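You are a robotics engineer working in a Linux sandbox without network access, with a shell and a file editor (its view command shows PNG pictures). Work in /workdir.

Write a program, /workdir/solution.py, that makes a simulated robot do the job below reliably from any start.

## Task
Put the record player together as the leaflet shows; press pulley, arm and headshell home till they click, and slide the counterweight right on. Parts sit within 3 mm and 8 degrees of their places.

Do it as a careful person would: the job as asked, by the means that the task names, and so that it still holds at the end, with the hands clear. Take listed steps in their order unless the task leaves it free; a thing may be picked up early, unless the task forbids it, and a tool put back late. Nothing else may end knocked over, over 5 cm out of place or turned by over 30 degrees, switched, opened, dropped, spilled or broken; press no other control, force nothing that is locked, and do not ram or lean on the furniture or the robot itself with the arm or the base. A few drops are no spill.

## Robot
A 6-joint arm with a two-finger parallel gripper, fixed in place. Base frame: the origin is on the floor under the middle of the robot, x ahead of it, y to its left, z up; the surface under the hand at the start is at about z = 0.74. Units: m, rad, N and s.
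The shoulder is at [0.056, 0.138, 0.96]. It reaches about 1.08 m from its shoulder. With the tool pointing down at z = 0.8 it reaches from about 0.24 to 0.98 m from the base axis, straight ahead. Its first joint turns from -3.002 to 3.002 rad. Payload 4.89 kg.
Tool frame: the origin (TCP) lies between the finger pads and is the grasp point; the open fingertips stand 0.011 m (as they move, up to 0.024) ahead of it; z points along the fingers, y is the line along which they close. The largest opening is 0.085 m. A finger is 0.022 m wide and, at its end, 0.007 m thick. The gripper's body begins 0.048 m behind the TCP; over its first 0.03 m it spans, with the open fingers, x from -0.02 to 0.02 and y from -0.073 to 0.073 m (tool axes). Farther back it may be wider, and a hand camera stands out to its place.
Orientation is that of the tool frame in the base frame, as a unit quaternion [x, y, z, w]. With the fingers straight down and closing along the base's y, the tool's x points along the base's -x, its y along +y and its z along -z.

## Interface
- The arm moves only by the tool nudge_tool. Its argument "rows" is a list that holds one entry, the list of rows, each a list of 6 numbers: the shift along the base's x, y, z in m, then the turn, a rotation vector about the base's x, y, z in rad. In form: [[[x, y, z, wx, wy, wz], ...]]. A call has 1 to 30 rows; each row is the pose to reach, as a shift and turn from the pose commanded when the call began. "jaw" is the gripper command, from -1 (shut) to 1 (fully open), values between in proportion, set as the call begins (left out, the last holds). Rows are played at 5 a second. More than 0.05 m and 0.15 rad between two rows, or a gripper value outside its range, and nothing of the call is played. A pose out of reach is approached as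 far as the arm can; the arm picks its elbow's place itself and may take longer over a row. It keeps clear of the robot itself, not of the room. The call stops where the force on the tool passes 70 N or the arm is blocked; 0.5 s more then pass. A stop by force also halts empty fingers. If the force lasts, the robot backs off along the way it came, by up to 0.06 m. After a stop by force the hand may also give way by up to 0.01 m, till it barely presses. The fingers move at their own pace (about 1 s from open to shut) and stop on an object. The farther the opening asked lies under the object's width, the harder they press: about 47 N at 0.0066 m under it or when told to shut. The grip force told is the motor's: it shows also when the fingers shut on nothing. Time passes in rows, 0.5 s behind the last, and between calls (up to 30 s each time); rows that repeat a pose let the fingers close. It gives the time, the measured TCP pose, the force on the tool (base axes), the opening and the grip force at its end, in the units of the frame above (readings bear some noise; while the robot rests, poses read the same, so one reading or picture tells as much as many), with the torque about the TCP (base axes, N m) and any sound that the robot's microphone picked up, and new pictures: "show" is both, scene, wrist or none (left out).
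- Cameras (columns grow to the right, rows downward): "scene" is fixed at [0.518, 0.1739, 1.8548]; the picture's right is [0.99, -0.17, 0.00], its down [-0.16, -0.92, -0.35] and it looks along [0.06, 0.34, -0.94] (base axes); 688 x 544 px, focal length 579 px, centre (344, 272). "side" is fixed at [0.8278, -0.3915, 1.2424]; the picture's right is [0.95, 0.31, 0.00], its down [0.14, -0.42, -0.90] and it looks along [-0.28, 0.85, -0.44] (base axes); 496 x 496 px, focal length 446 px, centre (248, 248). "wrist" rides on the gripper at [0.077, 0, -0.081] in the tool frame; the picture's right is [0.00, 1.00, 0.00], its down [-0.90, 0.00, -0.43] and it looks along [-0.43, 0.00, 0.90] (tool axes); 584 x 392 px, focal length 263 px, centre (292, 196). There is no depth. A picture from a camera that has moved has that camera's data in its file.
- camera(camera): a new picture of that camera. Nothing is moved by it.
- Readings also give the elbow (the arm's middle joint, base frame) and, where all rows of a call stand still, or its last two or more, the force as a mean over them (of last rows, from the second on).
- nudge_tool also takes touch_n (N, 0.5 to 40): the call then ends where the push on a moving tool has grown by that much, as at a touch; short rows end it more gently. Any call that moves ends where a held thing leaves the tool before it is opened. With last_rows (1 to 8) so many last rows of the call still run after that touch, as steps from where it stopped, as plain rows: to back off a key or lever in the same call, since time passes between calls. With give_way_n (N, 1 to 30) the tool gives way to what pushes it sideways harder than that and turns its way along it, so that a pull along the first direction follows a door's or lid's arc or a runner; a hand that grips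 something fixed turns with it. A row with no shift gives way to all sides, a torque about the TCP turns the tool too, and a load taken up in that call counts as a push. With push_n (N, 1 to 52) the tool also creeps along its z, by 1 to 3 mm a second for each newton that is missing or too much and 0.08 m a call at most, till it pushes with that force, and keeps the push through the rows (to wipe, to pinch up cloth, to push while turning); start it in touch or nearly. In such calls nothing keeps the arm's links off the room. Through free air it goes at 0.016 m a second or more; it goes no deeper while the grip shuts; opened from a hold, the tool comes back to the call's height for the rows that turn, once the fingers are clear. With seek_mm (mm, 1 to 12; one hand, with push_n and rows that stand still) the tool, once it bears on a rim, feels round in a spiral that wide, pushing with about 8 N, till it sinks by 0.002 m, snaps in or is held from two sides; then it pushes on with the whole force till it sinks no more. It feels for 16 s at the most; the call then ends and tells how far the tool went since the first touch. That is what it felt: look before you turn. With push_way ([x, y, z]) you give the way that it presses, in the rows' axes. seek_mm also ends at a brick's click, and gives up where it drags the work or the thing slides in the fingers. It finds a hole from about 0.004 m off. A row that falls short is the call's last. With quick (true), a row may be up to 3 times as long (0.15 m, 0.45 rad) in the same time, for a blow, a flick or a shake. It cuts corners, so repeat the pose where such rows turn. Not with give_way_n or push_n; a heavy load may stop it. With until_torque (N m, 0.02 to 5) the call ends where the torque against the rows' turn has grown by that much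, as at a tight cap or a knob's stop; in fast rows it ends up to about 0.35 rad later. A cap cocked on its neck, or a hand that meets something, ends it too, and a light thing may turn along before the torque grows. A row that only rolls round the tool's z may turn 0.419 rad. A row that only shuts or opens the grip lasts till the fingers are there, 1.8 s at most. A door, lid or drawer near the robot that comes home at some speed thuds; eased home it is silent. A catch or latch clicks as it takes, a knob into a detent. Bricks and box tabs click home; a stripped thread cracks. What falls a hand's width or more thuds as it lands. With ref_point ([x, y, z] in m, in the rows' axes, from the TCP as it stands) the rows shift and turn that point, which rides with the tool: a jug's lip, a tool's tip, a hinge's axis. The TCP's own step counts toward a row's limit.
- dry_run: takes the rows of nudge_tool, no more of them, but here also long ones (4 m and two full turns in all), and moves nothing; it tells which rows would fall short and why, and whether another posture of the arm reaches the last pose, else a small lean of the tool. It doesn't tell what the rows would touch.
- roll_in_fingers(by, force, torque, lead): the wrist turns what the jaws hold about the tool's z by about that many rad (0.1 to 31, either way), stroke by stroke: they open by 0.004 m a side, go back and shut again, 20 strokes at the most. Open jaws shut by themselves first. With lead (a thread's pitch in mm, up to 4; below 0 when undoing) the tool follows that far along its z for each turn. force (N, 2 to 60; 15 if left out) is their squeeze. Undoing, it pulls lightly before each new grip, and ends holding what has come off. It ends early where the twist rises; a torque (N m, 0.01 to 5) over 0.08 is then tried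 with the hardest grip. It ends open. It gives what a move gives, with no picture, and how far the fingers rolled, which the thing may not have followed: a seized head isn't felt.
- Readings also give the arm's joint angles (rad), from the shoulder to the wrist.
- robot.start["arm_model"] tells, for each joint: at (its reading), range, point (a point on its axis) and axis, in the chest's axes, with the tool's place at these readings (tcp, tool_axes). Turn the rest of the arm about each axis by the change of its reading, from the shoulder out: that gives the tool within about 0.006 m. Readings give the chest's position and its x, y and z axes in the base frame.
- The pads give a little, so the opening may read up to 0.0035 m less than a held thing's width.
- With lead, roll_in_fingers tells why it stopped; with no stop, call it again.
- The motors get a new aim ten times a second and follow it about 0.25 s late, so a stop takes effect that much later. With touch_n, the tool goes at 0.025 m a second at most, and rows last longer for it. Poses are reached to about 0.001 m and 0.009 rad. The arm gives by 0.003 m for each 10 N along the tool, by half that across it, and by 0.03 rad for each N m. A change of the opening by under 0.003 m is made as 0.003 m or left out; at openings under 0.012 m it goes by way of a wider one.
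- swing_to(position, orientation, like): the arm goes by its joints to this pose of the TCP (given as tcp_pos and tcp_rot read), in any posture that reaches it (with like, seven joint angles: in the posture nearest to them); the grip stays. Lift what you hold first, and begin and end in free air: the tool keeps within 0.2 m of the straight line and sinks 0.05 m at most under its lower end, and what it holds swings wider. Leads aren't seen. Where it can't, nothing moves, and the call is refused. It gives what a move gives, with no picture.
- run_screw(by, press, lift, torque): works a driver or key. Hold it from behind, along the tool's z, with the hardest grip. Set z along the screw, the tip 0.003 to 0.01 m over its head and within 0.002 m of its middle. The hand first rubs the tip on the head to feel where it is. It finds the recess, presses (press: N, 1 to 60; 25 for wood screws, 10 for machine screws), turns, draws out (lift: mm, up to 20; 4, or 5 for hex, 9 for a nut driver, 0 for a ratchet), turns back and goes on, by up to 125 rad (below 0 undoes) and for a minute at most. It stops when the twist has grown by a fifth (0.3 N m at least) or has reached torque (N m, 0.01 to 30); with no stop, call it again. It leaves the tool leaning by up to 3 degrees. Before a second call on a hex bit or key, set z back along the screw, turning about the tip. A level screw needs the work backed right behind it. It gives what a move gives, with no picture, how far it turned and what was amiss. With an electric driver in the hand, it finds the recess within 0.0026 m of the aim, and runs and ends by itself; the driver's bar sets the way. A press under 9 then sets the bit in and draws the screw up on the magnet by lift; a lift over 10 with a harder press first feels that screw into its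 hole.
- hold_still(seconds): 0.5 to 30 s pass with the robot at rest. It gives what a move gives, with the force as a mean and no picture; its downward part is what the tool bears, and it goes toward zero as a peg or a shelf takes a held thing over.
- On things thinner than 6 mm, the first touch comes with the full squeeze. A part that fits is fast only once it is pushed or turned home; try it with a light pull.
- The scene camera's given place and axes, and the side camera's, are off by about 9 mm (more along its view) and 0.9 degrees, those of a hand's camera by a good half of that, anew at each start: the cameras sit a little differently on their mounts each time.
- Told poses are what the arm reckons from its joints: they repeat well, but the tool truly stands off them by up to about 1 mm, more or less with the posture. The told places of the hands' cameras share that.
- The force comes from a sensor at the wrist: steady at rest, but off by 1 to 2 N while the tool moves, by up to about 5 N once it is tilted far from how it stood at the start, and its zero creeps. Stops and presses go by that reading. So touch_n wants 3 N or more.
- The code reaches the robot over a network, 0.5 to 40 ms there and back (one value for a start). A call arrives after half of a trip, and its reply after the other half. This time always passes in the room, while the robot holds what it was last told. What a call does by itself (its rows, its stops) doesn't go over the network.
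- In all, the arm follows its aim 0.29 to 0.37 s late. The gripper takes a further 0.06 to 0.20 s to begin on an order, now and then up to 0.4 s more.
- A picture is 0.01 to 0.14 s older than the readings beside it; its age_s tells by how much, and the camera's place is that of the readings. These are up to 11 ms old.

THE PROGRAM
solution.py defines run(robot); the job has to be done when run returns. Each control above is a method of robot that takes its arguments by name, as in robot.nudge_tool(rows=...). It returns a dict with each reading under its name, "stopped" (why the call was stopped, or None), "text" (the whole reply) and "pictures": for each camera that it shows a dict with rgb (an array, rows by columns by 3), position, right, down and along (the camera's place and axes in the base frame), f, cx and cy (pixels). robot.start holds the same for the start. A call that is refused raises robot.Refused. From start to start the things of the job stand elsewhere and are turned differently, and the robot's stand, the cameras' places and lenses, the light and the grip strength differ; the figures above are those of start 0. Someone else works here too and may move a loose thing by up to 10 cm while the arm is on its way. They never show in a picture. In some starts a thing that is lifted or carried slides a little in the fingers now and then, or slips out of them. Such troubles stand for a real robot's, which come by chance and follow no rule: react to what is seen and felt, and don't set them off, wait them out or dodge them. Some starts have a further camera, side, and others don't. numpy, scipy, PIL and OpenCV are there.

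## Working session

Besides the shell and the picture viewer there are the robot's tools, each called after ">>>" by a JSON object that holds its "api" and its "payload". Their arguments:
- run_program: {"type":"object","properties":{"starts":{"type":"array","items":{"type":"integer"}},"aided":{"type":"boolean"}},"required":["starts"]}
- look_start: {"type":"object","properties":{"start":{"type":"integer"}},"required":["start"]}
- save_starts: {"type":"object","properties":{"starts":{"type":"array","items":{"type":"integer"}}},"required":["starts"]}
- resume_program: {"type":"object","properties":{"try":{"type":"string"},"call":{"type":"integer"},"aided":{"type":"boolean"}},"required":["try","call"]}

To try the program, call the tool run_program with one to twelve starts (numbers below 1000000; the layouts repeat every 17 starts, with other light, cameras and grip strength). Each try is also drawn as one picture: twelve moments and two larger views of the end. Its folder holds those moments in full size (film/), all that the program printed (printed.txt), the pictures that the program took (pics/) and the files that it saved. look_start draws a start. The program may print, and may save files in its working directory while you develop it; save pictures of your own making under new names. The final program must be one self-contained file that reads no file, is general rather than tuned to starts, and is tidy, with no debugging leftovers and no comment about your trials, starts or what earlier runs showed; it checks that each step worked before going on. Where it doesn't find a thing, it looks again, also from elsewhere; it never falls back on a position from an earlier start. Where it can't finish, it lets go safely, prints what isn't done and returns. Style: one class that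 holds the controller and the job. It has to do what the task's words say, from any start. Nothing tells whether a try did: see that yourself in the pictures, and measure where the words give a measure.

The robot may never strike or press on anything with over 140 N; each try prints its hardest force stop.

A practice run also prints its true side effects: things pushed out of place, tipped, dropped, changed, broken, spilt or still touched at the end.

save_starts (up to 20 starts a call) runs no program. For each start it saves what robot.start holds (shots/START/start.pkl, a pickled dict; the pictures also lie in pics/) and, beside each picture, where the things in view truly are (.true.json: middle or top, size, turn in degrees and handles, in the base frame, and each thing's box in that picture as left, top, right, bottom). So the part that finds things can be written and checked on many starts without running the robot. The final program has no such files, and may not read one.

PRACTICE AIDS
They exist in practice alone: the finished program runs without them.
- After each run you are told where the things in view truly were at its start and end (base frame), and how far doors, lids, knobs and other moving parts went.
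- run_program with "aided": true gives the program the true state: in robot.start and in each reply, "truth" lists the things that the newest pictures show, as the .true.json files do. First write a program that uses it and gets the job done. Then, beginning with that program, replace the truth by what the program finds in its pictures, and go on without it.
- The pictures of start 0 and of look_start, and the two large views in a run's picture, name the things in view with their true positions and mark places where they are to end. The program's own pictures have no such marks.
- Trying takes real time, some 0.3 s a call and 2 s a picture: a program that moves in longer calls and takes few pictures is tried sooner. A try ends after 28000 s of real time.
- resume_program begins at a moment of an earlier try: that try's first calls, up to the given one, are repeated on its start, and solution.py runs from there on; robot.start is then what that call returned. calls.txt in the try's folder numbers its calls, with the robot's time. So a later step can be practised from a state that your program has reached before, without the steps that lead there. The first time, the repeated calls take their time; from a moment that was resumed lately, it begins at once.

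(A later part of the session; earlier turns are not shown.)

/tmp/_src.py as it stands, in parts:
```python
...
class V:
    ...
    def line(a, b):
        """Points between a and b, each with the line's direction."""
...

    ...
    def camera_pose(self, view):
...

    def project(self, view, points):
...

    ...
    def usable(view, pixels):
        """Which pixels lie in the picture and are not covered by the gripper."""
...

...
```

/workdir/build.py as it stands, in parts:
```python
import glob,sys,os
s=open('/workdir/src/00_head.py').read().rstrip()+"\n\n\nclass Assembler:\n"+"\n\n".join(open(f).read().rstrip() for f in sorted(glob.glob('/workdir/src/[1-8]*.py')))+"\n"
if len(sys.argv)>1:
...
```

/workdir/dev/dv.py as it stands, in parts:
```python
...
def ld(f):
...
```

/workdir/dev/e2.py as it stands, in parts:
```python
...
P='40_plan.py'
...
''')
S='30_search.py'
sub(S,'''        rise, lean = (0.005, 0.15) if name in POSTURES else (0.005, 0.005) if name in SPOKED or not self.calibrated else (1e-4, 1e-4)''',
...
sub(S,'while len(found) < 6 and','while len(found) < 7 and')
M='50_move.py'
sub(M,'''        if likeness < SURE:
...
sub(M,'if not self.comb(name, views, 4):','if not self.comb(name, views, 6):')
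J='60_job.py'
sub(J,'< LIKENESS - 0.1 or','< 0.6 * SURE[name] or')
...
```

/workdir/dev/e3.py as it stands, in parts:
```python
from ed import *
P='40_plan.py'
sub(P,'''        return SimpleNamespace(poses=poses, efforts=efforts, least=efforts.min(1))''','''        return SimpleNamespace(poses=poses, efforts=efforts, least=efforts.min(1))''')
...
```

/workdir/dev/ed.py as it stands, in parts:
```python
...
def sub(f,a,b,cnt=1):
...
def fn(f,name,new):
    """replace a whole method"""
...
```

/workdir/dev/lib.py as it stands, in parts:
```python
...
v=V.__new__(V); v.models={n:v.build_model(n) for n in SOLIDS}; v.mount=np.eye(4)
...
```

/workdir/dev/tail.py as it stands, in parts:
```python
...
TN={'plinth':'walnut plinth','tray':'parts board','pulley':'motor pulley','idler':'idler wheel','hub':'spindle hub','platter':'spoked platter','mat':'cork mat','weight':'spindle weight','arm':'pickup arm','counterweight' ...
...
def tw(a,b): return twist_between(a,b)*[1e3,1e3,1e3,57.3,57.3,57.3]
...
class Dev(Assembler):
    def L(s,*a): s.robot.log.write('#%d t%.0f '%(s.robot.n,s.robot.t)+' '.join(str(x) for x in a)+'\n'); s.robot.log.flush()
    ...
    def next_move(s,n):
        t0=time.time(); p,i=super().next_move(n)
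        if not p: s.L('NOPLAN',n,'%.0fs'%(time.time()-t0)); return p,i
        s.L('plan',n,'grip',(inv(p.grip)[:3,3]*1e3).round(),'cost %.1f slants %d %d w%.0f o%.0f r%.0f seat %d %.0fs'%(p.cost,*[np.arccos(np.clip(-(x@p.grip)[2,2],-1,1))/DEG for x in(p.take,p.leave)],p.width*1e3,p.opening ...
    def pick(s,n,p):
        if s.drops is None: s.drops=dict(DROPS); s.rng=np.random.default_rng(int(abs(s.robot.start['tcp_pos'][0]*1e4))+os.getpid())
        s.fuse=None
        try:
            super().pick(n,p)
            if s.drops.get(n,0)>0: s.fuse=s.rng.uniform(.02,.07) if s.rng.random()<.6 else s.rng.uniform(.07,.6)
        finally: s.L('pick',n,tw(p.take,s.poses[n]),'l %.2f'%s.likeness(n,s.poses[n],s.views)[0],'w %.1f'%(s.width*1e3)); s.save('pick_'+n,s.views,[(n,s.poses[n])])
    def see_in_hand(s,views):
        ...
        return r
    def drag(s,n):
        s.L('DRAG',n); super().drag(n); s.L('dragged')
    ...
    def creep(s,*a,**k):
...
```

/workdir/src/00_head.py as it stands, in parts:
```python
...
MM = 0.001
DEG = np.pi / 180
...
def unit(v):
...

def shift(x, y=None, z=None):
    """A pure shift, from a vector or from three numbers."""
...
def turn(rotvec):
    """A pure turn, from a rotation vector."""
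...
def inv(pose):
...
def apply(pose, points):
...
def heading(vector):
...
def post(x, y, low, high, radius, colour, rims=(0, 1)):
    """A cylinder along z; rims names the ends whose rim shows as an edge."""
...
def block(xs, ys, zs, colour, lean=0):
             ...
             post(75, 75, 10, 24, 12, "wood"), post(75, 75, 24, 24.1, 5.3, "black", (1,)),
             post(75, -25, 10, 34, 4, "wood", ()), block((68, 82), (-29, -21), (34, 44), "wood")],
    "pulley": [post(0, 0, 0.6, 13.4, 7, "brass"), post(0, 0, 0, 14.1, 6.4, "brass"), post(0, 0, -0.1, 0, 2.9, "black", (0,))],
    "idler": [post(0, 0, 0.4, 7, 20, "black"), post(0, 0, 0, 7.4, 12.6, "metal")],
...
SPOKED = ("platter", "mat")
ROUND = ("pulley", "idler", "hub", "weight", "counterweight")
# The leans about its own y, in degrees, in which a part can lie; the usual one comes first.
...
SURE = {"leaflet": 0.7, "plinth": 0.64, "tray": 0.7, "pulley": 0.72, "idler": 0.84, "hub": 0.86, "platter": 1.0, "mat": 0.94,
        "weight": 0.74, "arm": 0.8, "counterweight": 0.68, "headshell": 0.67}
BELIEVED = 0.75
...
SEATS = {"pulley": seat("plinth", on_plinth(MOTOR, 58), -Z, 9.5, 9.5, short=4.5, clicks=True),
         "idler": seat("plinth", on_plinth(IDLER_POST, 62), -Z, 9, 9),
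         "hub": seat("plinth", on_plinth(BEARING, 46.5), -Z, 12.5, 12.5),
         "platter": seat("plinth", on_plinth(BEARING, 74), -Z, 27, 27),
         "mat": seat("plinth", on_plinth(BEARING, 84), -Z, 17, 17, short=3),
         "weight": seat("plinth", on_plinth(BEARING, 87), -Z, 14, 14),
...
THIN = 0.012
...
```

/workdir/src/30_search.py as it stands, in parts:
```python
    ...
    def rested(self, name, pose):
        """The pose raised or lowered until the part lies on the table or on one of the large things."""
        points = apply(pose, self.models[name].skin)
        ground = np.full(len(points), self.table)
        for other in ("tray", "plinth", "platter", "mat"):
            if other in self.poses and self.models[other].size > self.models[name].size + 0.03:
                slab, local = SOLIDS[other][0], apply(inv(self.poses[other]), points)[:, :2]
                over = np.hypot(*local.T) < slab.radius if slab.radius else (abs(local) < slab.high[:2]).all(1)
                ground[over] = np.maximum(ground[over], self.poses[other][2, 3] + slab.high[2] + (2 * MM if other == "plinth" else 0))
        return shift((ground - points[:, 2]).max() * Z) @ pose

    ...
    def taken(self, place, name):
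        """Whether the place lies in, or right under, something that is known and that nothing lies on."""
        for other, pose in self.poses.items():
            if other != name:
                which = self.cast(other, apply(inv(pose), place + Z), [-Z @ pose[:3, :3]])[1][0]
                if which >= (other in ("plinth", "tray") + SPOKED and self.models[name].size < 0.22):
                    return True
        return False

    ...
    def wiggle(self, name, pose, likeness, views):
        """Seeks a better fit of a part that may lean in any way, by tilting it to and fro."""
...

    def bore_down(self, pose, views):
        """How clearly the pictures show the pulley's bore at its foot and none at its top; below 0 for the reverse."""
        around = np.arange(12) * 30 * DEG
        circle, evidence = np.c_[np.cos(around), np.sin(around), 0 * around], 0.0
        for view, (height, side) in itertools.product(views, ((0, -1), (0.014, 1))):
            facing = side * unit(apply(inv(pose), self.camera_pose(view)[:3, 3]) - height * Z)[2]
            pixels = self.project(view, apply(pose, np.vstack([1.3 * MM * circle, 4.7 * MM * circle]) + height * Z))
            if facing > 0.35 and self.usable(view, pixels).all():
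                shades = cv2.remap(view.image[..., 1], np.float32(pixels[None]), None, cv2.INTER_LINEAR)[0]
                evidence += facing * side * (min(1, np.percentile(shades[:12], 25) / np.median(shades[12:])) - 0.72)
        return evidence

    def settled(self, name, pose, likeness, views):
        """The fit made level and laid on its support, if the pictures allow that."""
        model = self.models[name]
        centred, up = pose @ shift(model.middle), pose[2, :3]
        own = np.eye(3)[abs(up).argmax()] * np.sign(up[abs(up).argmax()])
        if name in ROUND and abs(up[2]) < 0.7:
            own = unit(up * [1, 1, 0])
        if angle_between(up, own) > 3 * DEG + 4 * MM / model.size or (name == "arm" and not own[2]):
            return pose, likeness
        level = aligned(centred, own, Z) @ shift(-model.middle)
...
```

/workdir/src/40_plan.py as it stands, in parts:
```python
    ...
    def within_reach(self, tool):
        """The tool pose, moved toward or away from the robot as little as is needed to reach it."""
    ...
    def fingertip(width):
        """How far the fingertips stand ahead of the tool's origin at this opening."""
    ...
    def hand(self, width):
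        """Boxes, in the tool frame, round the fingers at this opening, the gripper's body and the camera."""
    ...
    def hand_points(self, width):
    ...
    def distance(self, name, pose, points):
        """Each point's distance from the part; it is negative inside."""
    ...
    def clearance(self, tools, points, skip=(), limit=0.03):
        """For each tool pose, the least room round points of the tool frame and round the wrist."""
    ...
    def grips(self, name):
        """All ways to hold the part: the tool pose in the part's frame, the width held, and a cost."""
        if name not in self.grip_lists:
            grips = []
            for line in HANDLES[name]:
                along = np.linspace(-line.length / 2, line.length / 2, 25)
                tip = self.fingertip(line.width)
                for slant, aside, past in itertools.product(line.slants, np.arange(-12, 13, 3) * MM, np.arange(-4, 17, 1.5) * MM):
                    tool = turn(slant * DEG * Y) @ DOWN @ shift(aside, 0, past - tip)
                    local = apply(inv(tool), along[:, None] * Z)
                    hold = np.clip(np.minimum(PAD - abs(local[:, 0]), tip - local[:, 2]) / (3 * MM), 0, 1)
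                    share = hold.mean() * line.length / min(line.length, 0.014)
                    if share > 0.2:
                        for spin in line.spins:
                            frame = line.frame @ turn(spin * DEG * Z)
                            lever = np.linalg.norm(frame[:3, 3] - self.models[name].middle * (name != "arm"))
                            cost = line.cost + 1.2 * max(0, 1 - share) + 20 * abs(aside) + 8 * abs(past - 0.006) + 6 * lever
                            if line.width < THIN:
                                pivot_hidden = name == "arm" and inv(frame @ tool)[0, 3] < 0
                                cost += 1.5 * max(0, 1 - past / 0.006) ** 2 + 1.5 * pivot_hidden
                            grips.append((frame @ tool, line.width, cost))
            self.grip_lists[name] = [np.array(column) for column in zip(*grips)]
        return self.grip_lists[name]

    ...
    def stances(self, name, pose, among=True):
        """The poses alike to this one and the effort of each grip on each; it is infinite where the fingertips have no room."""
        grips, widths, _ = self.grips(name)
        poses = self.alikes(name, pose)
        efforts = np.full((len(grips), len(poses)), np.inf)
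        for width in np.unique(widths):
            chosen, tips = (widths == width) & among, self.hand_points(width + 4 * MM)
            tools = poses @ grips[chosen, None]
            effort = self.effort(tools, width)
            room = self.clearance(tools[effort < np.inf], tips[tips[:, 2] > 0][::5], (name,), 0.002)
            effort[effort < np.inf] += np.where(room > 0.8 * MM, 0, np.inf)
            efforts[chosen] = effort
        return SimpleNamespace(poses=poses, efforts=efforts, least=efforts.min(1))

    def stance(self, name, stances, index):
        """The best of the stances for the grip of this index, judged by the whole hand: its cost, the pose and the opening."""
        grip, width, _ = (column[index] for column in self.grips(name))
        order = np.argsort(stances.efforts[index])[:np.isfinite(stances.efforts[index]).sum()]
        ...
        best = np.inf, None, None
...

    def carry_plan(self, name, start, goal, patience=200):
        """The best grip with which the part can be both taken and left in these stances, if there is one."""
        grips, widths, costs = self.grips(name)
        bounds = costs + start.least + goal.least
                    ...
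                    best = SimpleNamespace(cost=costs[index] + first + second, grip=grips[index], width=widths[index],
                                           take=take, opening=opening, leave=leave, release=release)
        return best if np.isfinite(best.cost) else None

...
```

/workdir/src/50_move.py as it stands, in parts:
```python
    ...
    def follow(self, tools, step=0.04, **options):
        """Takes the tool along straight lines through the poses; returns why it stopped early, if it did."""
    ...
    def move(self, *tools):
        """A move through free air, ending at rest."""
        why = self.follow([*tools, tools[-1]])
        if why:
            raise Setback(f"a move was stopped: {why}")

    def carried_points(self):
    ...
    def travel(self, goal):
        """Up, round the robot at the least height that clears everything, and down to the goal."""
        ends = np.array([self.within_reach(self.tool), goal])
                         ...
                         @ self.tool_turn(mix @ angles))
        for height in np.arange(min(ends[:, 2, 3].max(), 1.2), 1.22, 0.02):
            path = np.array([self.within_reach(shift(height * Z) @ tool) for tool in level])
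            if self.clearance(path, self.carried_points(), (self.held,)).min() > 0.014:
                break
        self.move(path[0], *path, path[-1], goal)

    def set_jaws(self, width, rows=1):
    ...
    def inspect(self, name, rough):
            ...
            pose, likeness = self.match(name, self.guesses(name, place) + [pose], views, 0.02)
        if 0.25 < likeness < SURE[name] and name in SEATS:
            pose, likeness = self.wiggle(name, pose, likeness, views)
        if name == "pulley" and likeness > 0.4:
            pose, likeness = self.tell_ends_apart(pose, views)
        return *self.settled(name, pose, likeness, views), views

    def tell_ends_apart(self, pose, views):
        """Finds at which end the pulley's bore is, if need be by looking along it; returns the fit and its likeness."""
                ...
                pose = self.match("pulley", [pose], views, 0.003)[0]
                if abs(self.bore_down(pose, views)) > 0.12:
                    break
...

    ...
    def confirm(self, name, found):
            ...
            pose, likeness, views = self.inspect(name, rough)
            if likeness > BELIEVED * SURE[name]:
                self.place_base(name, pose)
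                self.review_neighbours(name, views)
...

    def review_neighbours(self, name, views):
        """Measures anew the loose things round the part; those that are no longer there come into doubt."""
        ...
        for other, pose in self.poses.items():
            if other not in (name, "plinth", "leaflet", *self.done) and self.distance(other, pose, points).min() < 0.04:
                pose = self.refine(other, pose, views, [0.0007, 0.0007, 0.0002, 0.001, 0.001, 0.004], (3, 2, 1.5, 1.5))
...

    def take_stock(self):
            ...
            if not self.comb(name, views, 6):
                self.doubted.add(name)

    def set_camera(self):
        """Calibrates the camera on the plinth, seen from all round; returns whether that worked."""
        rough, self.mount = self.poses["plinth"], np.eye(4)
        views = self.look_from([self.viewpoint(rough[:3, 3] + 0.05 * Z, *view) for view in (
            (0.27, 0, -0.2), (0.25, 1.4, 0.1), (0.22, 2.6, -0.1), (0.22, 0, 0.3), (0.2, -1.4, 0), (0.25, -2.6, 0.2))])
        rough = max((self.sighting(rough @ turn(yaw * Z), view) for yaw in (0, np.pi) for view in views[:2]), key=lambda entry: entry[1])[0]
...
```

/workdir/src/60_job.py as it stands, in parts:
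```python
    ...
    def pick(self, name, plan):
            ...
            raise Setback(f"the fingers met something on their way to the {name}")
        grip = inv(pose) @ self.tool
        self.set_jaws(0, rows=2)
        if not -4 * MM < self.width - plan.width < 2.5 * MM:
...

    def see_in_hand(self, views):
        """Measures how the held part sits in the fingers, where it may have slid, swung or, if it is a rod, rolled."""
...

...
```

```bash
cd /workdir/dev; export OMP_NUM_THREADS=1 OPENBLAS_NUM_THREADS=1; cat > e4.py <<'E'
from ed import *
H='00_head.py'; S='30_search.py'; P='40_plan.py'; M='50_move.py'; J='60_job.py'
sub(H,'''block((68, 82), (-29, -21), (34, 44), "wood")],
''','''block((68, 82), (-29, -21), (34, 44), "wood"),
             post(-75, -55, 10, 19, 8, "wood", (1,)), post(-75, -55, 19, 30, 3, "wood", ())],
    "stand": [block((-140, 140), (-28, 28), (0, 9.5), "wood"), block((-13, 13), (-75, 75), (0, 9.5), "wood"),
              *(post(x, 0, 10, high, radius, "wood") for x in (-108, 108) for high, radius in ((29, 17), (41, 3)))],
''')
sub(H,'''ROUND = (''','''ROLLING = ("pulley", "counterweight")
ROUND = (''')
sub(S,'''for other in ("tray", "plinth", "platter", "mat"):''','''for other in ("tray", "stand", "plinth", "platter", "mat"):''')
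sub(S,'''            if other != name:
                which''','''            if other not in (name, "stand"):
                which''')
fn(S,'bore_down','''
    def bore_down(self, pose, views):
        """How clearly the pictures show the pulley's bore at its foot and its groove near the top; below 0 for the reverse."""
        def shades(view, radius, angles, height):
            points = np.c_[radius * np.cos(angles), radius * np.sin(angles), np.full(len(angles), height)] * MM
            pixels = np.float32(self.project(view, apply(pose, points))[None])
            return cv2.remap(view.image[..., 1], pixels, None, cv2.INTER_LINEAR)[0] + 4

        around, evidence = np.arange(12) * 30 * DEG, 0.0
        for view, (end, groove, side) in itertools.product(views, ((0, 3.1, -1), (14, 11, 1))):
            eye = unit(apply(inv(pose), self.camera_pose(view)[:3, 3]) - end * MM * Z)
            if not self.usable(view, self.project(view, apply(pose, self.models["pulley"].skin))).all():
                continue
            if side * eye[2] > 0.35:
                darkness = np.percentile(shades(view, 1.3, around, end), 25) / np.median(shades(view, 4.7, around, end))
                evidence += eye[2] * (min(1, darkness) - 0.72)
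            if abs(eye[2]) < 0.7:
                band = [np.log(shades(view, 7, heading(eye) + np.linspace(-0.6, 0.6, 5), groove + step)).mean() for step in (-1.5, 0, 1.5)]
                evidence += 2 * side * np.dot(band, [0.5, -1, 0.5])
        return evidence
''')
sub(M,'''if abs(self.bore_down(pose, views)) > 0.12:''','''if abs(self.bore_down(pose, views)) > 0.3:''')
sub(M,'''        if 0.25 < likeness < SURE[name] and name in SEATS:
            pose, likeness = self.wiggle(name, pose, likeness, views)
        if name == "pulley" and likeness > 0.4:
            pose, likeness = self.tell_ends_apart(pose, views)
''','''        if name == "pulley" and likeness > 0.4:
            pose, likeness = self.tell_ends_apart(pose, views)
        elif name in SEATS and 0.25 < likeness < SURE[name]:
            pose, likeness = self.wiggle(name, pose, likeness, views)
''')
sub(M,'''            if likeness > BELIEVED * SURE[name]:
''','''            if likeness > BELIEVED * SURE[name] and not self.is_another(name, pose):
''')
sub(M,'''    def review_neighbours(self''','''    def is_another(self, name, pose):
        """Whether a fit has merely fallen on some other loose part."""
        middle = apply(pose, self.models[name].middle)[None]
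        return any(self.distance(other, self.poses[other], middle)[0] < 0 for other in SEATS
                   if other in self.poses and other not in (name, *SPOKED, *self.doubted, *self.brought))

    def review_neighbours(self''')
sub(M,'''(name, "plinth", "leaflet", *self.done)''','''(name, "plinth", "leaflet", "stand", *self.done)''')
sub(M,'''                self.doubted.add(name)

    def set_camera''','''                self.doubted.add(name)
        if all(name in self.poses for name in SPOKED):
            first, second = (self.poses[name][:3, 3] * [1, 1, 0] for name in SPOKED)
            if abs(np.linalg.norm(second - first) - 0.216) < 0.01:
                self.poses["stand"] = shift((first + second) / 2 + self.table * Z) @ turn(heading(second - first) * Z)

    def set_camera''')
sub(M,'''        why = self.follow([*tools, tools[-1]])
''','''        why = self.follow([*tools, tools[-1]], 0.013 if self.held in ROLLING else 0.025 if self.held else 0.04)
''')
sub(M,'''"""A move through free air, ending at rest."""''','''"""A move through free air, ending at rest; it is gentler with something in the hand."""''')
sub(M,'''"""Up, round the robot at the least height that clears everything, and down to the goal."""''','''"""Up, round the robot clear of everything, and down to the goal; a held part is kept low."""''')
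sub(M,'''        for height in np.arange(min(ends[:, 2, 3].max(), 1.2), 1.22, 0.02):
            path = np.array([self.within_reach(shift(height * Z) @ tool) for tool in level])
            if self.clearance(path, self.carried_points(), (self.held,)).min() > 0.014:
                break
''','''        heights = np.full(count, ends[:, 2, 3].min() if self.held else ends[:, 2, 3].max())
        while True:
            path = np.array([self.within_reach(shift(height * Z) @ tool) for height, tool in zip(heights, level)])
            tight = (self.clearance(path, self.carried_points(), (self.held,)) < 0.014) & (heights < 1.2)
            if not tight.any():
                break
            heights += 0.01 * (np.convolve(tight, np.ones(3))[1:-1] > 0)
            heights = np.minimum(np.maximum.accumulate(heights), np.maximum.accumulate(heights[::-1])[::-1])
''')
sub(P,'''"""All ways to hold the part: the tool pose in the part's frame, the width held, and a cost."""''','''"""All ways to hold the part: the tool pose in the part's frame, the width held, the depth of the bite and a cost."""''')
sub(P,'''                    if share > 0.2:
''','''                    if share > 0.15:
                        bite = (tip - local[hold > 0, 2]).max()
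''')
sub(P,'''                            if line.width < THIN:
                                pivot_hidden = name == "arm" and inv(frame @ tool)[0, 3] < 0
                                cost += 1.5 * max(0, 1 - past / 0.006) ** 2 + 1.5 * pivot_hidden
                            grips.append((frame @ tool, line.width, cost))
''','''                            pivot_hidden = name == "arm" and line.width < THIN and inv(frame @ tool)[0, 3] < 0
                            cost += 1.5 * max(0, 1 - bite / 0.006) ** 2 + 1.5 * pivot_hidden
                            grips.append((frame @ tool, line.width, bite, cost))
''')
sub(P,'grips, widths, _ = self.grips(name)','grips, widths = self.grips(name)[:2]')
sub(P,'grip, width, _ = (column[index] for column in self.grips(name))','grip, width = (column[index] for column in self.grips(name)[:2])')
sub(P,'grips, widths, costs = self.grips(name)','grips, widths, bites, costs = self.grips(name)')
sub(P,'''                                           take=take,''','''                                           bite=bites[index], take=take,''')
sub(J,'''        grip = inv(pose) @ self.tool
''','''        self.bite_deeper(name, plan)
        grip = inv(pose) @ self.tool
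''')
sub(J,'''    def see_in_hand(self''','''    def bite_deeper(self, name, plan):
        """Improves a shallow grip by feeling on with the open fingers, as far as the ground allows."""
        growth, points = self.fingertip(plan.width) - self.fingertip(plan.opening), self.hand_points(plan.width + 4 * MM)
        for extra in (3 * MM, 1.5 * MM):
            grip = plan.grip @ shift(0, 0, extra)
            if (plan.bite + extra < 8 * MM and self.clearance((plan.leave @ grip)[None], points, (name,))[0] > -MM
                    and self.distance(name, np.eye(4), apply(grip, points)).min() > 0.5 * MM):
                touched = self.creep(plan.take @ grip @ shift(0, 0, growth), 4, 0.6 * MM) > 0.4 * MM
                self.move(self.tool @ shift(0, 0, -growth - 0.3 * MM * touched))
                return

    def see_in_hand(self''')
s=open('tail.py').read()
s=s.replace("""s.L('plan',n,'grip',(inv(p.grip)[:3,3]*1e3).round(),""","""s.seat=i; s.L('plan',n,'grip',(inv(p.grip)[:3,3]*1e3).round(),'b%.0f'%(p.bite*1e3),""")
s=s.replace("if s.drops.get(n,0)>0: s.fuse=s.rng.uniform(.02,.07) if s.rng.random()<.6 else s.rng.uniform(.07,.6)","if s.drops.get(n,0)>0 and s.seat: s.fuse=s.rng.uniform(.02,.12) if s.rng.random()<.5 else s.rng.uniform(.07,.5)")
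s=s.replace("""    def drag(s,n):""","""    def set_jaws(s,w,rows=1):
        super().set_jaws(w,rows)
        if rows==2: s.shut=s.width
    shut=0
    def drag(s,n):""").replace("""s.L('pick',n,tw(p.take,s.poses[n]),""","""s.L('pick',n,""").replace("'w %.1f'%(s.width*1e3)","'w %.1f'%(s.shut*1e3)")
open('tail.py','w').write(s)
E
python3 e4.py; cat > t9.py <<'E'
from dv import *
for f in sorted(glob.glob('/workdir/runs/01[134]*/d_*insp_pulley*')):
    D=ld(f); n,P=D['items'][0]; t=D['truth'].get(TN[n]); m=v.models[n].middle
    if not t or np.linalg.norm(apply(P,m)-t['centre'])>.0035: continue
    print('%3d %5.2f %5.2f'%(t['tilt'],v.bore_down(P,D['views']),v.bore_down(P@shift(m)@turn(np.pi*Y)@shift(-m),D['views'])),end=' | ')
E
python3 t9.py; python3 dv.py 014 240 239_insp 272_insp
```

```text
  0  0.47 -0.47 |   0  0.47 -0.47 |   0  0.49 -0.49 |   0  0.47 -0.47 |   0  0.46 -0.46 |   0  0.46 -0.46 |   0  0.47 -0.47 |   0  0.46 -0.46 | 180  1.08 -1.08 |  90  0.37 -0.37 |   0  0.52 -0.52 |   0  0.47 -0.47 |   0  0.47 -0.47 |   0  0.47 -0.47 |   0  0.47 -0.47 | 180  1.01 -1.01 |  90  1.01 -1.01 |   0  0.47 -0.47 |   0  0.48 -0.48 | 180  1.01 -1.01 |  90  1.81 -1.72 |  90  1.41 -1.34 |  90  1.61 -1.53 |  90  1.69 -1.73 |  90  1.07 -1.05 |  90  1.01 -1.04 |   0  0.45 -0.45 |   0  0.44 -0.44 |   0  0.48 -0.48 |   0  0.45 -0.45 |   0  0.48 -0.48 |  90  0.76 -0.76 |  90 -0.77  0.78 |  90  1.15 -1.15 |   0  0.45 -0.45 |   0  0.47 -0.47 | 
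```

View /workdir/dev/a.png

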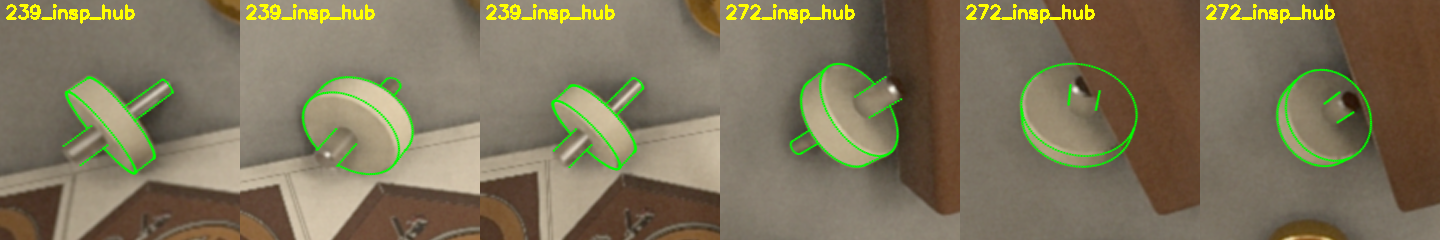

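```bash
cd /workdir; ls; ls runs | tail -20; wc -l src/*.py dev/tail.py; nproc; free -g
```

```text
build.py
dev
pics
runs
shots
solution.py
src
start0
010_start5
011_start17
011_start19
011_start20
011_start21
011_start22
011_start27
012_start34
012_start35
012_start40
012_start41
012_start42
013_start37
013_start38
013_start39
013_start44
013_start45
014_start39
015_start39
016_start37
   230 src/00_head.py
    20 src/10_init.py
   235 src/20_see.py
   271 src/30_search.py
   248 src/40_plan.py
   303 src/50_move.py
   337 src/60_job.py
   103 dev/tail.py
  1747 total
2
               total        used        free      shared  buff/cache   available
Mem:               3           0           3           0           0           3
Swap:              0           0           0
```

```bash
cd /workdir; cat src/00_head.py src/10_init.py
```

```text
"""Puts the record player together with one arm, guided by the wrist camera and by touch.

Every part is described by a few cylinders and boxes. These models are matched to the
pictures to find the parts, to see how they sit in the fingers and to check each step, and
they are the obstacles when grips and moves are chosen. Poses are 4 x 4 matrices in metres;
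the tables of dimensions are in millimetres.
"""
import itertools
import re
from types import SimpleNamespace

import cv2
import numpy as np
from scipy.spatial.transform import Rotation

MM = 0.001
DEG = np.pi / 180
X, Y, Z = np.eye(3)


def unit(v):
    return np.asarray(v, float) / np.linalg.norm(v, axis=-1, keepdims=True)


def shift(x, y=None, z=None):
    """A pure shift, from a vector or from three numbers."""
    pose = np.eye(4)
    pose[:3, 3] = x if y is None else (x, y, z)
    return pose


def turn(rotvec):
    """A pure turn, from a rotation vector."""
    pose = np.eye(4)
    pose[:3, :3] = cv2.Rodrigues(np.asarray(rotvec, float))[0]
    return pose


def inv(pose):
    return np.linalg.inv(pose)


def apply(pose, points):
    return np.asarray(points) @ pose[:3, :3].T + pose[:3, 3]


def twisted(pose, twist):
    """The pose after a shift and a turn about its own origin, both in the outer axes."""
    result = turn(twist[3:]) @ pose
    result[:3, 3] = pose[:3, 3] + twist[:3]
    return result


def twist_between(start, end):
    rotvec = Rotation.from_matrix(end[:3, :3] @ start[:3, :3].T).as_rotvec()
    return np.r_[end[:3, 3] - start[:3, 3], rotvec]


def angle_between(a, b):
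    return np.arccos(np.clip(unit(a) @ unit(b), -1, 1))


def aligned(pose, own, way):
    """The pose turned about its origin, as little as can be, so that its axis own lies along way."""
    now = pose[:3, :3] @ own
    axis = np.cross(now, way)
    if np.linalg.norm(axis) < 1e-9:
        axis = np.cross(now, [0.6, 0.48, 0.64])
    return twisted(pose, np.r_[0, 0, 0, unit(axis) * angle_between(now, way)])


def heading(vector):
    return np.arctan2(vector[1], vector[0])


def post(x, y, low, high, radius, colour, rims=(0, 1)):
    """A cylinder along z; rims names the ends whose rim shows as an edge."""
    return SimpleNamespace(frame=shift(x * MM, y * MM, 0), radius=radius * MM, colour=colour, rims=rims,
                           low=np.array([-radius, -radius, low]) * MM, high=np.array([radius, radius, high]) * MM)


def rod(low, high, radius, colour, rims=(0, 1)):
    """A cylinder on the y axis."""
    solid = post(0, 0, low, high, radius, colour, rims)
    solid.frame = turn(-90 * DEG * X)
    return solid


def block(xs, ys, zs, colour, lean=0):
    low, high = np.array([xs, ys, zs]).T * MM
    return SimpleNamespace(frame=turn(-lean * DEG * X), radius=None, colour=colour, low=low, high=high)


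# Places on the plinth, from the middle of its footprint.
MOTOR, IDLER_POST, BEARING, PILLAR, FORK = (-89, 49), (-69.6, 29.6), (-40, 0), (108, 55), (108, -45)
# Platter and mat: radius of the hub, outer radius of the windows, half the width of a spoke.
WINDOW = (22.1 * MM, 58 * MM, 9.1 * MM)

SOLIDS = {
    "leaflet": [block((-210, 210), (0, 1), (0, 300), "print", lean=27.5)],
    "plinth": [block((-155, 155), (-115, 115), (12, 43), "walnut"),
               post(*BEARING, 45, 58.3, 12, "brass"), post(*BEARING, 58.3, 58.4, 5.2, "black", (1,)),
               post(*MOTOR, 45, 55.5, 16, "metal"), post(*MOTOR, 55.5, 66.7, 1.5, "metal", (1,)),
               post(*IDLER_POST, 45, 61, 6.5, "black"), post(*IDLER_POST, 61, 70, 3, "metal", (1,)),
               post(*PILLAR, 45, 49, 20, "black"), post(*PILLAR, 49, 84.4, 14, "metal"),
               post(*PILLAR, 84.4, 84.5, 5.1, "metal", (1,)), post(*FORK, 45, 96, 4.4, "black", (0,)),
               block((100.5, 115.5), (-49, -41), (96, 99), "black"),
               block((100.5, 103.1), (-49, -41), (99, 105.5), "black"),
               block((112.9, 115.5), (-49, -41), (99, 105.5), "black")],
    "tray": [block((-115, 115), (-150, 150), (0, 9.5), "wood"),
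             post(-75, 20, 10, 22, 11, "wood"), post(-75, 20, 22, 22.1, 5.3, "black", (1,)),
             post(75, 75, 10, 24, 12, "wood"), post(75, 75, 24, 24.1, 5.3, "black", (1,)),
             post(75, -25, 10, 34, 4, "wood", ()), block((68, 82), (-29, -21), (34, 44), "wood"),
             post(-75, -55, 10, 19, 8, "wood", (1,)), post(-75, -55, 19, 30, 3, "wood", ())],
    "stand": [block((-140, 140), (-28, 28), (0, 9.5), "wood"), block((-13, 13), (-75, 75), (0, 9.5), "wood"),
              *(post(x, 0, 10, high, radius, "wood") for x in (-108, 108) for high, radius in ((29, 17), (41, 3)))],
    "pulley": [post(0, 0, 0.6, 13.4, 7, "brass"), post(0, 0, 0, 14.1, 6.4, "brass"), post(0, 0, -0.1, 0, 2.9, "black", (0,))],
    "idler": [post(0, 0, 0.4, 7, 20, "black"), post(0, 0, 0, 7.4, 12.6, "metal")],
    "hub": [post(0, 0, 0, 16, 5, "metal", ()), post(0, 0, 16, 26.3, 21, "cream"),
            post(0, 0, 26.3, 52, 3.5, "metal")],
    "platter": [post(0, 0, 0, 10, 94.7, "metal", (1,))],
    "mat": [post(0, 0, 0, 3, 91, "cork", (1,))],
    "weight": [post(0, 0, 0, 14.3, 25.8, "brass"), post(0, 0, 14.3, 24, 11, "brass", ()),
               post(0, 0, 24, 34, 18.9, "brass"), post(0, 0, -0.1, 0, 4.5, "black", (0,))],
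    "arm": [post(0, 0, -17, 9.5, 13, "black"), post(0, 0, 9.5, 11.8, 8.1, "metal", (1,)),
            post(0, 0, -31, -17, 4.7, "metal", (0,)), rod(-115.2, -12, 4, "metal", ()),
            rod(-130.3, -115.2, 6.8, "black"), rod(10, 24.2, 8, "black", (1,)), rod(24.2, 56, 4.6, "metal", (1,))],
    "counterweight": [post(0, 0, -9, 9, 14.9, "black"), post(0, 0, -9.1, 9.1, 5, "black")],
    "headshell": [block((-8.7, 8.7), (-44, -6.4), (2.4, 4.8), "black"), block((-8, 8), (-42, -12.3), (-7.8, 2.4), "red"),
                  block((-8, 8), (-42, -12.3), (-12.2, -7.8), "metal"),
                  block((8.7, 22), (-35.2, -30.3), (3.3, 4.6), "black"),
                  rod(-7.1, 0, 5.5, "metal"), rod(0, 9.3, 3, "brass", (1,))],
}
SPOKED = ("platter", "mat")
ROLLING = ("pulley", "counterweight")
ROUND = ("pulley", "idler", "hub", "weight", "counterweight")
# The leans about its own y, in degrees, in which a part can lie; the usual one comes first.
POSTURES = {"pulley": (0, 90, 180), "idler": (0, 20), "hub": (0, 45, 122), "weight": (0, 17, 105, 180),
            "counterweight": (90, 0), "arm": (90, -90, 0, 180), "headshell": (0, 40, -90, 180, 90)}
# The leans in which a part is put down to be taken anew, the more useful ones first.
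STOPOVERS = {"pulley": (0, 90), "hub": (45,), "weight": (0, 105), "arm": (90, -90), "counterweight": (90, 0), "headshell": (0, -90)}

# Log of red over green, of green over blue, and of green, each less the table's; then their spreads.
PAINTS = {"table": (0, 0, -0.04, 0.025, 0.035, 0.2), "wood": (0.26, 0.44, -0.05, 0.045, 0.09, 0.3),
          "walnut": (0.37, 0.27, -0.77, 0.08, 0.11, 0.25), "cork": (0.38, 0.54, -0.34, 0.035, 0.06, 0.2),
          "brass": (0.34, 0.85, -0.4, 0.09, 0.19, 0.35), "cream": (0.03, 0.1, 0.34, 0.025, 0.035, 0.15),
          "metal": (0.04, 0.06, 0, 0.04, 0.06, 0.35), "black": (0.08, 0.12, -1.25, 0.12, 0.2, 0.35),
          "red": (0.97, 0.48, -1.2, 0.25, 0.15, 0.4)}
PAINT = {colour: index for index, colour in enumerate(PAINTS)}
PAINT["print"] = len(PAINTS)
# The table's height and the ranges of x and y that are searched.
TABLE, WORKSPACE = 0.74, ((-0.2, 1.25), (-0.9, 1.1))
# The likeness in close views at which no better fit is sought, and the share of it at which a fit is believed.
SURE = {"leaflet": 0.7, "plinth": 0.64, "tray": 0.7, "pulley": 0.72, "idler": 0.84, "hub": 0.86, "platter": 1.0, "mat": 0.94,
        "weight": 0.74, "arm": 0.8, "counterweight": 0.68, "headshell": 0.67}
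BELIEVED = 0.75
# The height of the peg stand under platter and mat.
STAND = 0.03
# Where the tray holds parts.
HOLDERS = {"idler": shift(-0.075, -0.055, 0.019), "counterweight": shift(0, 0.1, 0.026) @ turn(-90 * DEG * X),
           "headshell": shift(0, -0.04, 0.022), "arm": shift(0.075, 0.075, 0.041)}


def seat(on, pose, way, entry, mouth, short=0, clicks=False):
    """Where a part belongs on another, the way in and its length, how far before the part's
    final origin the two first meet, and how far short of the end the part may be let go."""
    return SimpleNamespace(on=on, pose=pose, way=way, entry=entry * MM, mouth=mouth * MM, short=short * MM, clicks=clicks)


def on_plinth(place, height):
    return shift(np.array([*place, height]) * MM)


# The steps, in the leaflet's order.
SEATS = {"pulley": seat("plinth", on_plinth(MOTOR, 58), -Z, 9.5, 9.5, short=4.5, clicks=True),
         "idler": seat("plinth", on_plinth(IDLER_POST, 62), -Z, 9, 9),
         "hub": seat("plinth", on_plinth(BEARING, 46.5), -Z, 12.5, 12.5),
         "platter": seat("plinth", on_plinth(BEARING, 74), -Z, 27, 27),
         "mat": seat("plinth", on_plinth(BEARING, 84), -Z, 17, 17, short=3),
         "weight": seat("plinth", on_plinth(BEARING, 87), -Z, 14, 14),
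         "arm": seat("plinth", on_plinth(PILLAR, 104), -Z, 13, -19, short=3, clicks=True),
         "counterweight": seat("arm", shift(0, 33.2 * MM, 0) @ turn(-90 * DEG * X), -Y, 32, 10),
         "headshell": seat("arm", shift(0, -130.3 * MM, 0), Y, 10, 0, clicks=True)}


def handle(frame, low, high, width, spins=(0,), slants=range(0, 360, 15), cost=0):
    """A line along the frame's z on which the pads close: along the frame's y turned by one of the
    spins, with the fingers turned about that by one of the slants (both in degrees)."""
    return SimpleNamespace(frame=frame @ shift(0, 0, (low + high) / 2 * MM), length=(high - low) * MM, width=width * MM,
                           spins=spins, slants=slants, cost=cost)


def faces(low, high, radius):
    """A handle for taking a round part by its two ends."""
    return handle(shift(0, 0, (low + high) / 2 * MM) @ LENGTHWISE, -radius, radius, high - low, slants=(0,), cost=0.6)


def tube(low, high, width, cost=0):
    """A handle on a rod along y, which can be taken from any side."""
    return handle(LENGTHWISE, low, high, width, range(0, 360, 15), (90, 270), cost)


UPRIGHT, LENGTHWISE, ACROSS_SPOKES = np.eye(4), turn(-90 * DEG * X), turn(45 * DEG * Z)
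HANDLES = {"pulley": [handle(UPRIGHT, 0, 13.5, 14), faces(0, 14.1, 6.4)],
           "idler": [handle(UPRIGHT, 0.5, 7, 40), faces(0, 7.4, 12.6)],
           "hub": [handle(UPRIGHT, 16, 26, 42), handle(UPRIGHT, 27, 52, 7, cost=1), handle(UPRIGHT, 0, 15, 10, cost=1)],
           "platter": [handle(ACROSS_SPOKES, 0, 10, 47.8, slants=range(0, 360, 5))],
           "mat": [handle(ACROSS_SPOKES, 0, 3, 47.8, slants=range(0, 360, 5))],
           "weight": [handle(UPRIGHT, 24, 33.5, 37.8), handle(UPRIGHT, 0, 14, 51.6), faces(0, 34, 18)],
           "arm": [handle(UPRIGHT, -17, 9.5, 26, (90, 270)), tube(26, 56, 9.2), tube(-50, -15, 8), tube(-85, -50, 8, cost=1)],
           "counterweight": [handle(UPRIGHT, -9, 9, 30), faces(-9, 9, 14)],
           "headshell": [handle(LENGTHWISE @ shift(0, -2 * MM, 0), -29, -7, 17.4, (90, 270)),
                         handle(LENGTHWISE @ shift(0, 3.7 * MM, 0), -42, -12, 17, (0, 180), cost=0.6), tube(-6, 0, 11, cost=1)]}

# The tool with its fingers down and the camera toward the robot; half a pad's width; the widest opening.
DOWN, PAD, OPEN = turn(180 * DEG * Y), 0.011, 0.085
# A grip on a rod thinner than this bears little twist.
THIN = 0.012


class Setback(Exception):
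    """Something did not go as planned; the step is begun anew."""


class Impasse(Setback):
    """A setback that another try is unlikely to mend."""


# The camera's place and line of sight in the tool frame.
LENS, GAZE = np.array([0.077, 0, -0.081]), unit([-0.43, 0, 0.9])
    """The controller and the job."""

    def __init__(self, robot):
        self.robot = robot
        self.shoulder = np.add(robot.start["chest position"], robot.start["arm_model"]["point"][0])
        self.models = {name: self.build_model(name) for name in SOLIDS}
        self.hands, self.grip_lists, self.chance = {}, {}, np.random.default_rng(0)
        # The camera: its correction on the hand and the table's tint in its pictures.
        self.mount, self.calibrated, self.grey = np.eye(4), False, np.zeros(3)
        # The scene: the table, the things on it, and those that need another look.
        self.table, self.table_top, self.bare = TABLE, None, None
        self.poses, self.doubted = {}, set()
        # The job: parts that are home, that were taken to their seats, that fell and that clicked.
        self.done, self.brought, self.dropped, self.clicked = [], set(), set(), set()
        # The step: the part that is being pushed in, presses on it so far, and tool poses that failed.
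        self.fitting, self.presses, self.shunned = None, 0, []
        # The hand: what it holds, how wide that is, the tool pose in that part's frame, and the last readings.
        self.held = self.held_width = self.grip = None
        self.tool = self.width = self.force = None
        self.note(robot.start)
```

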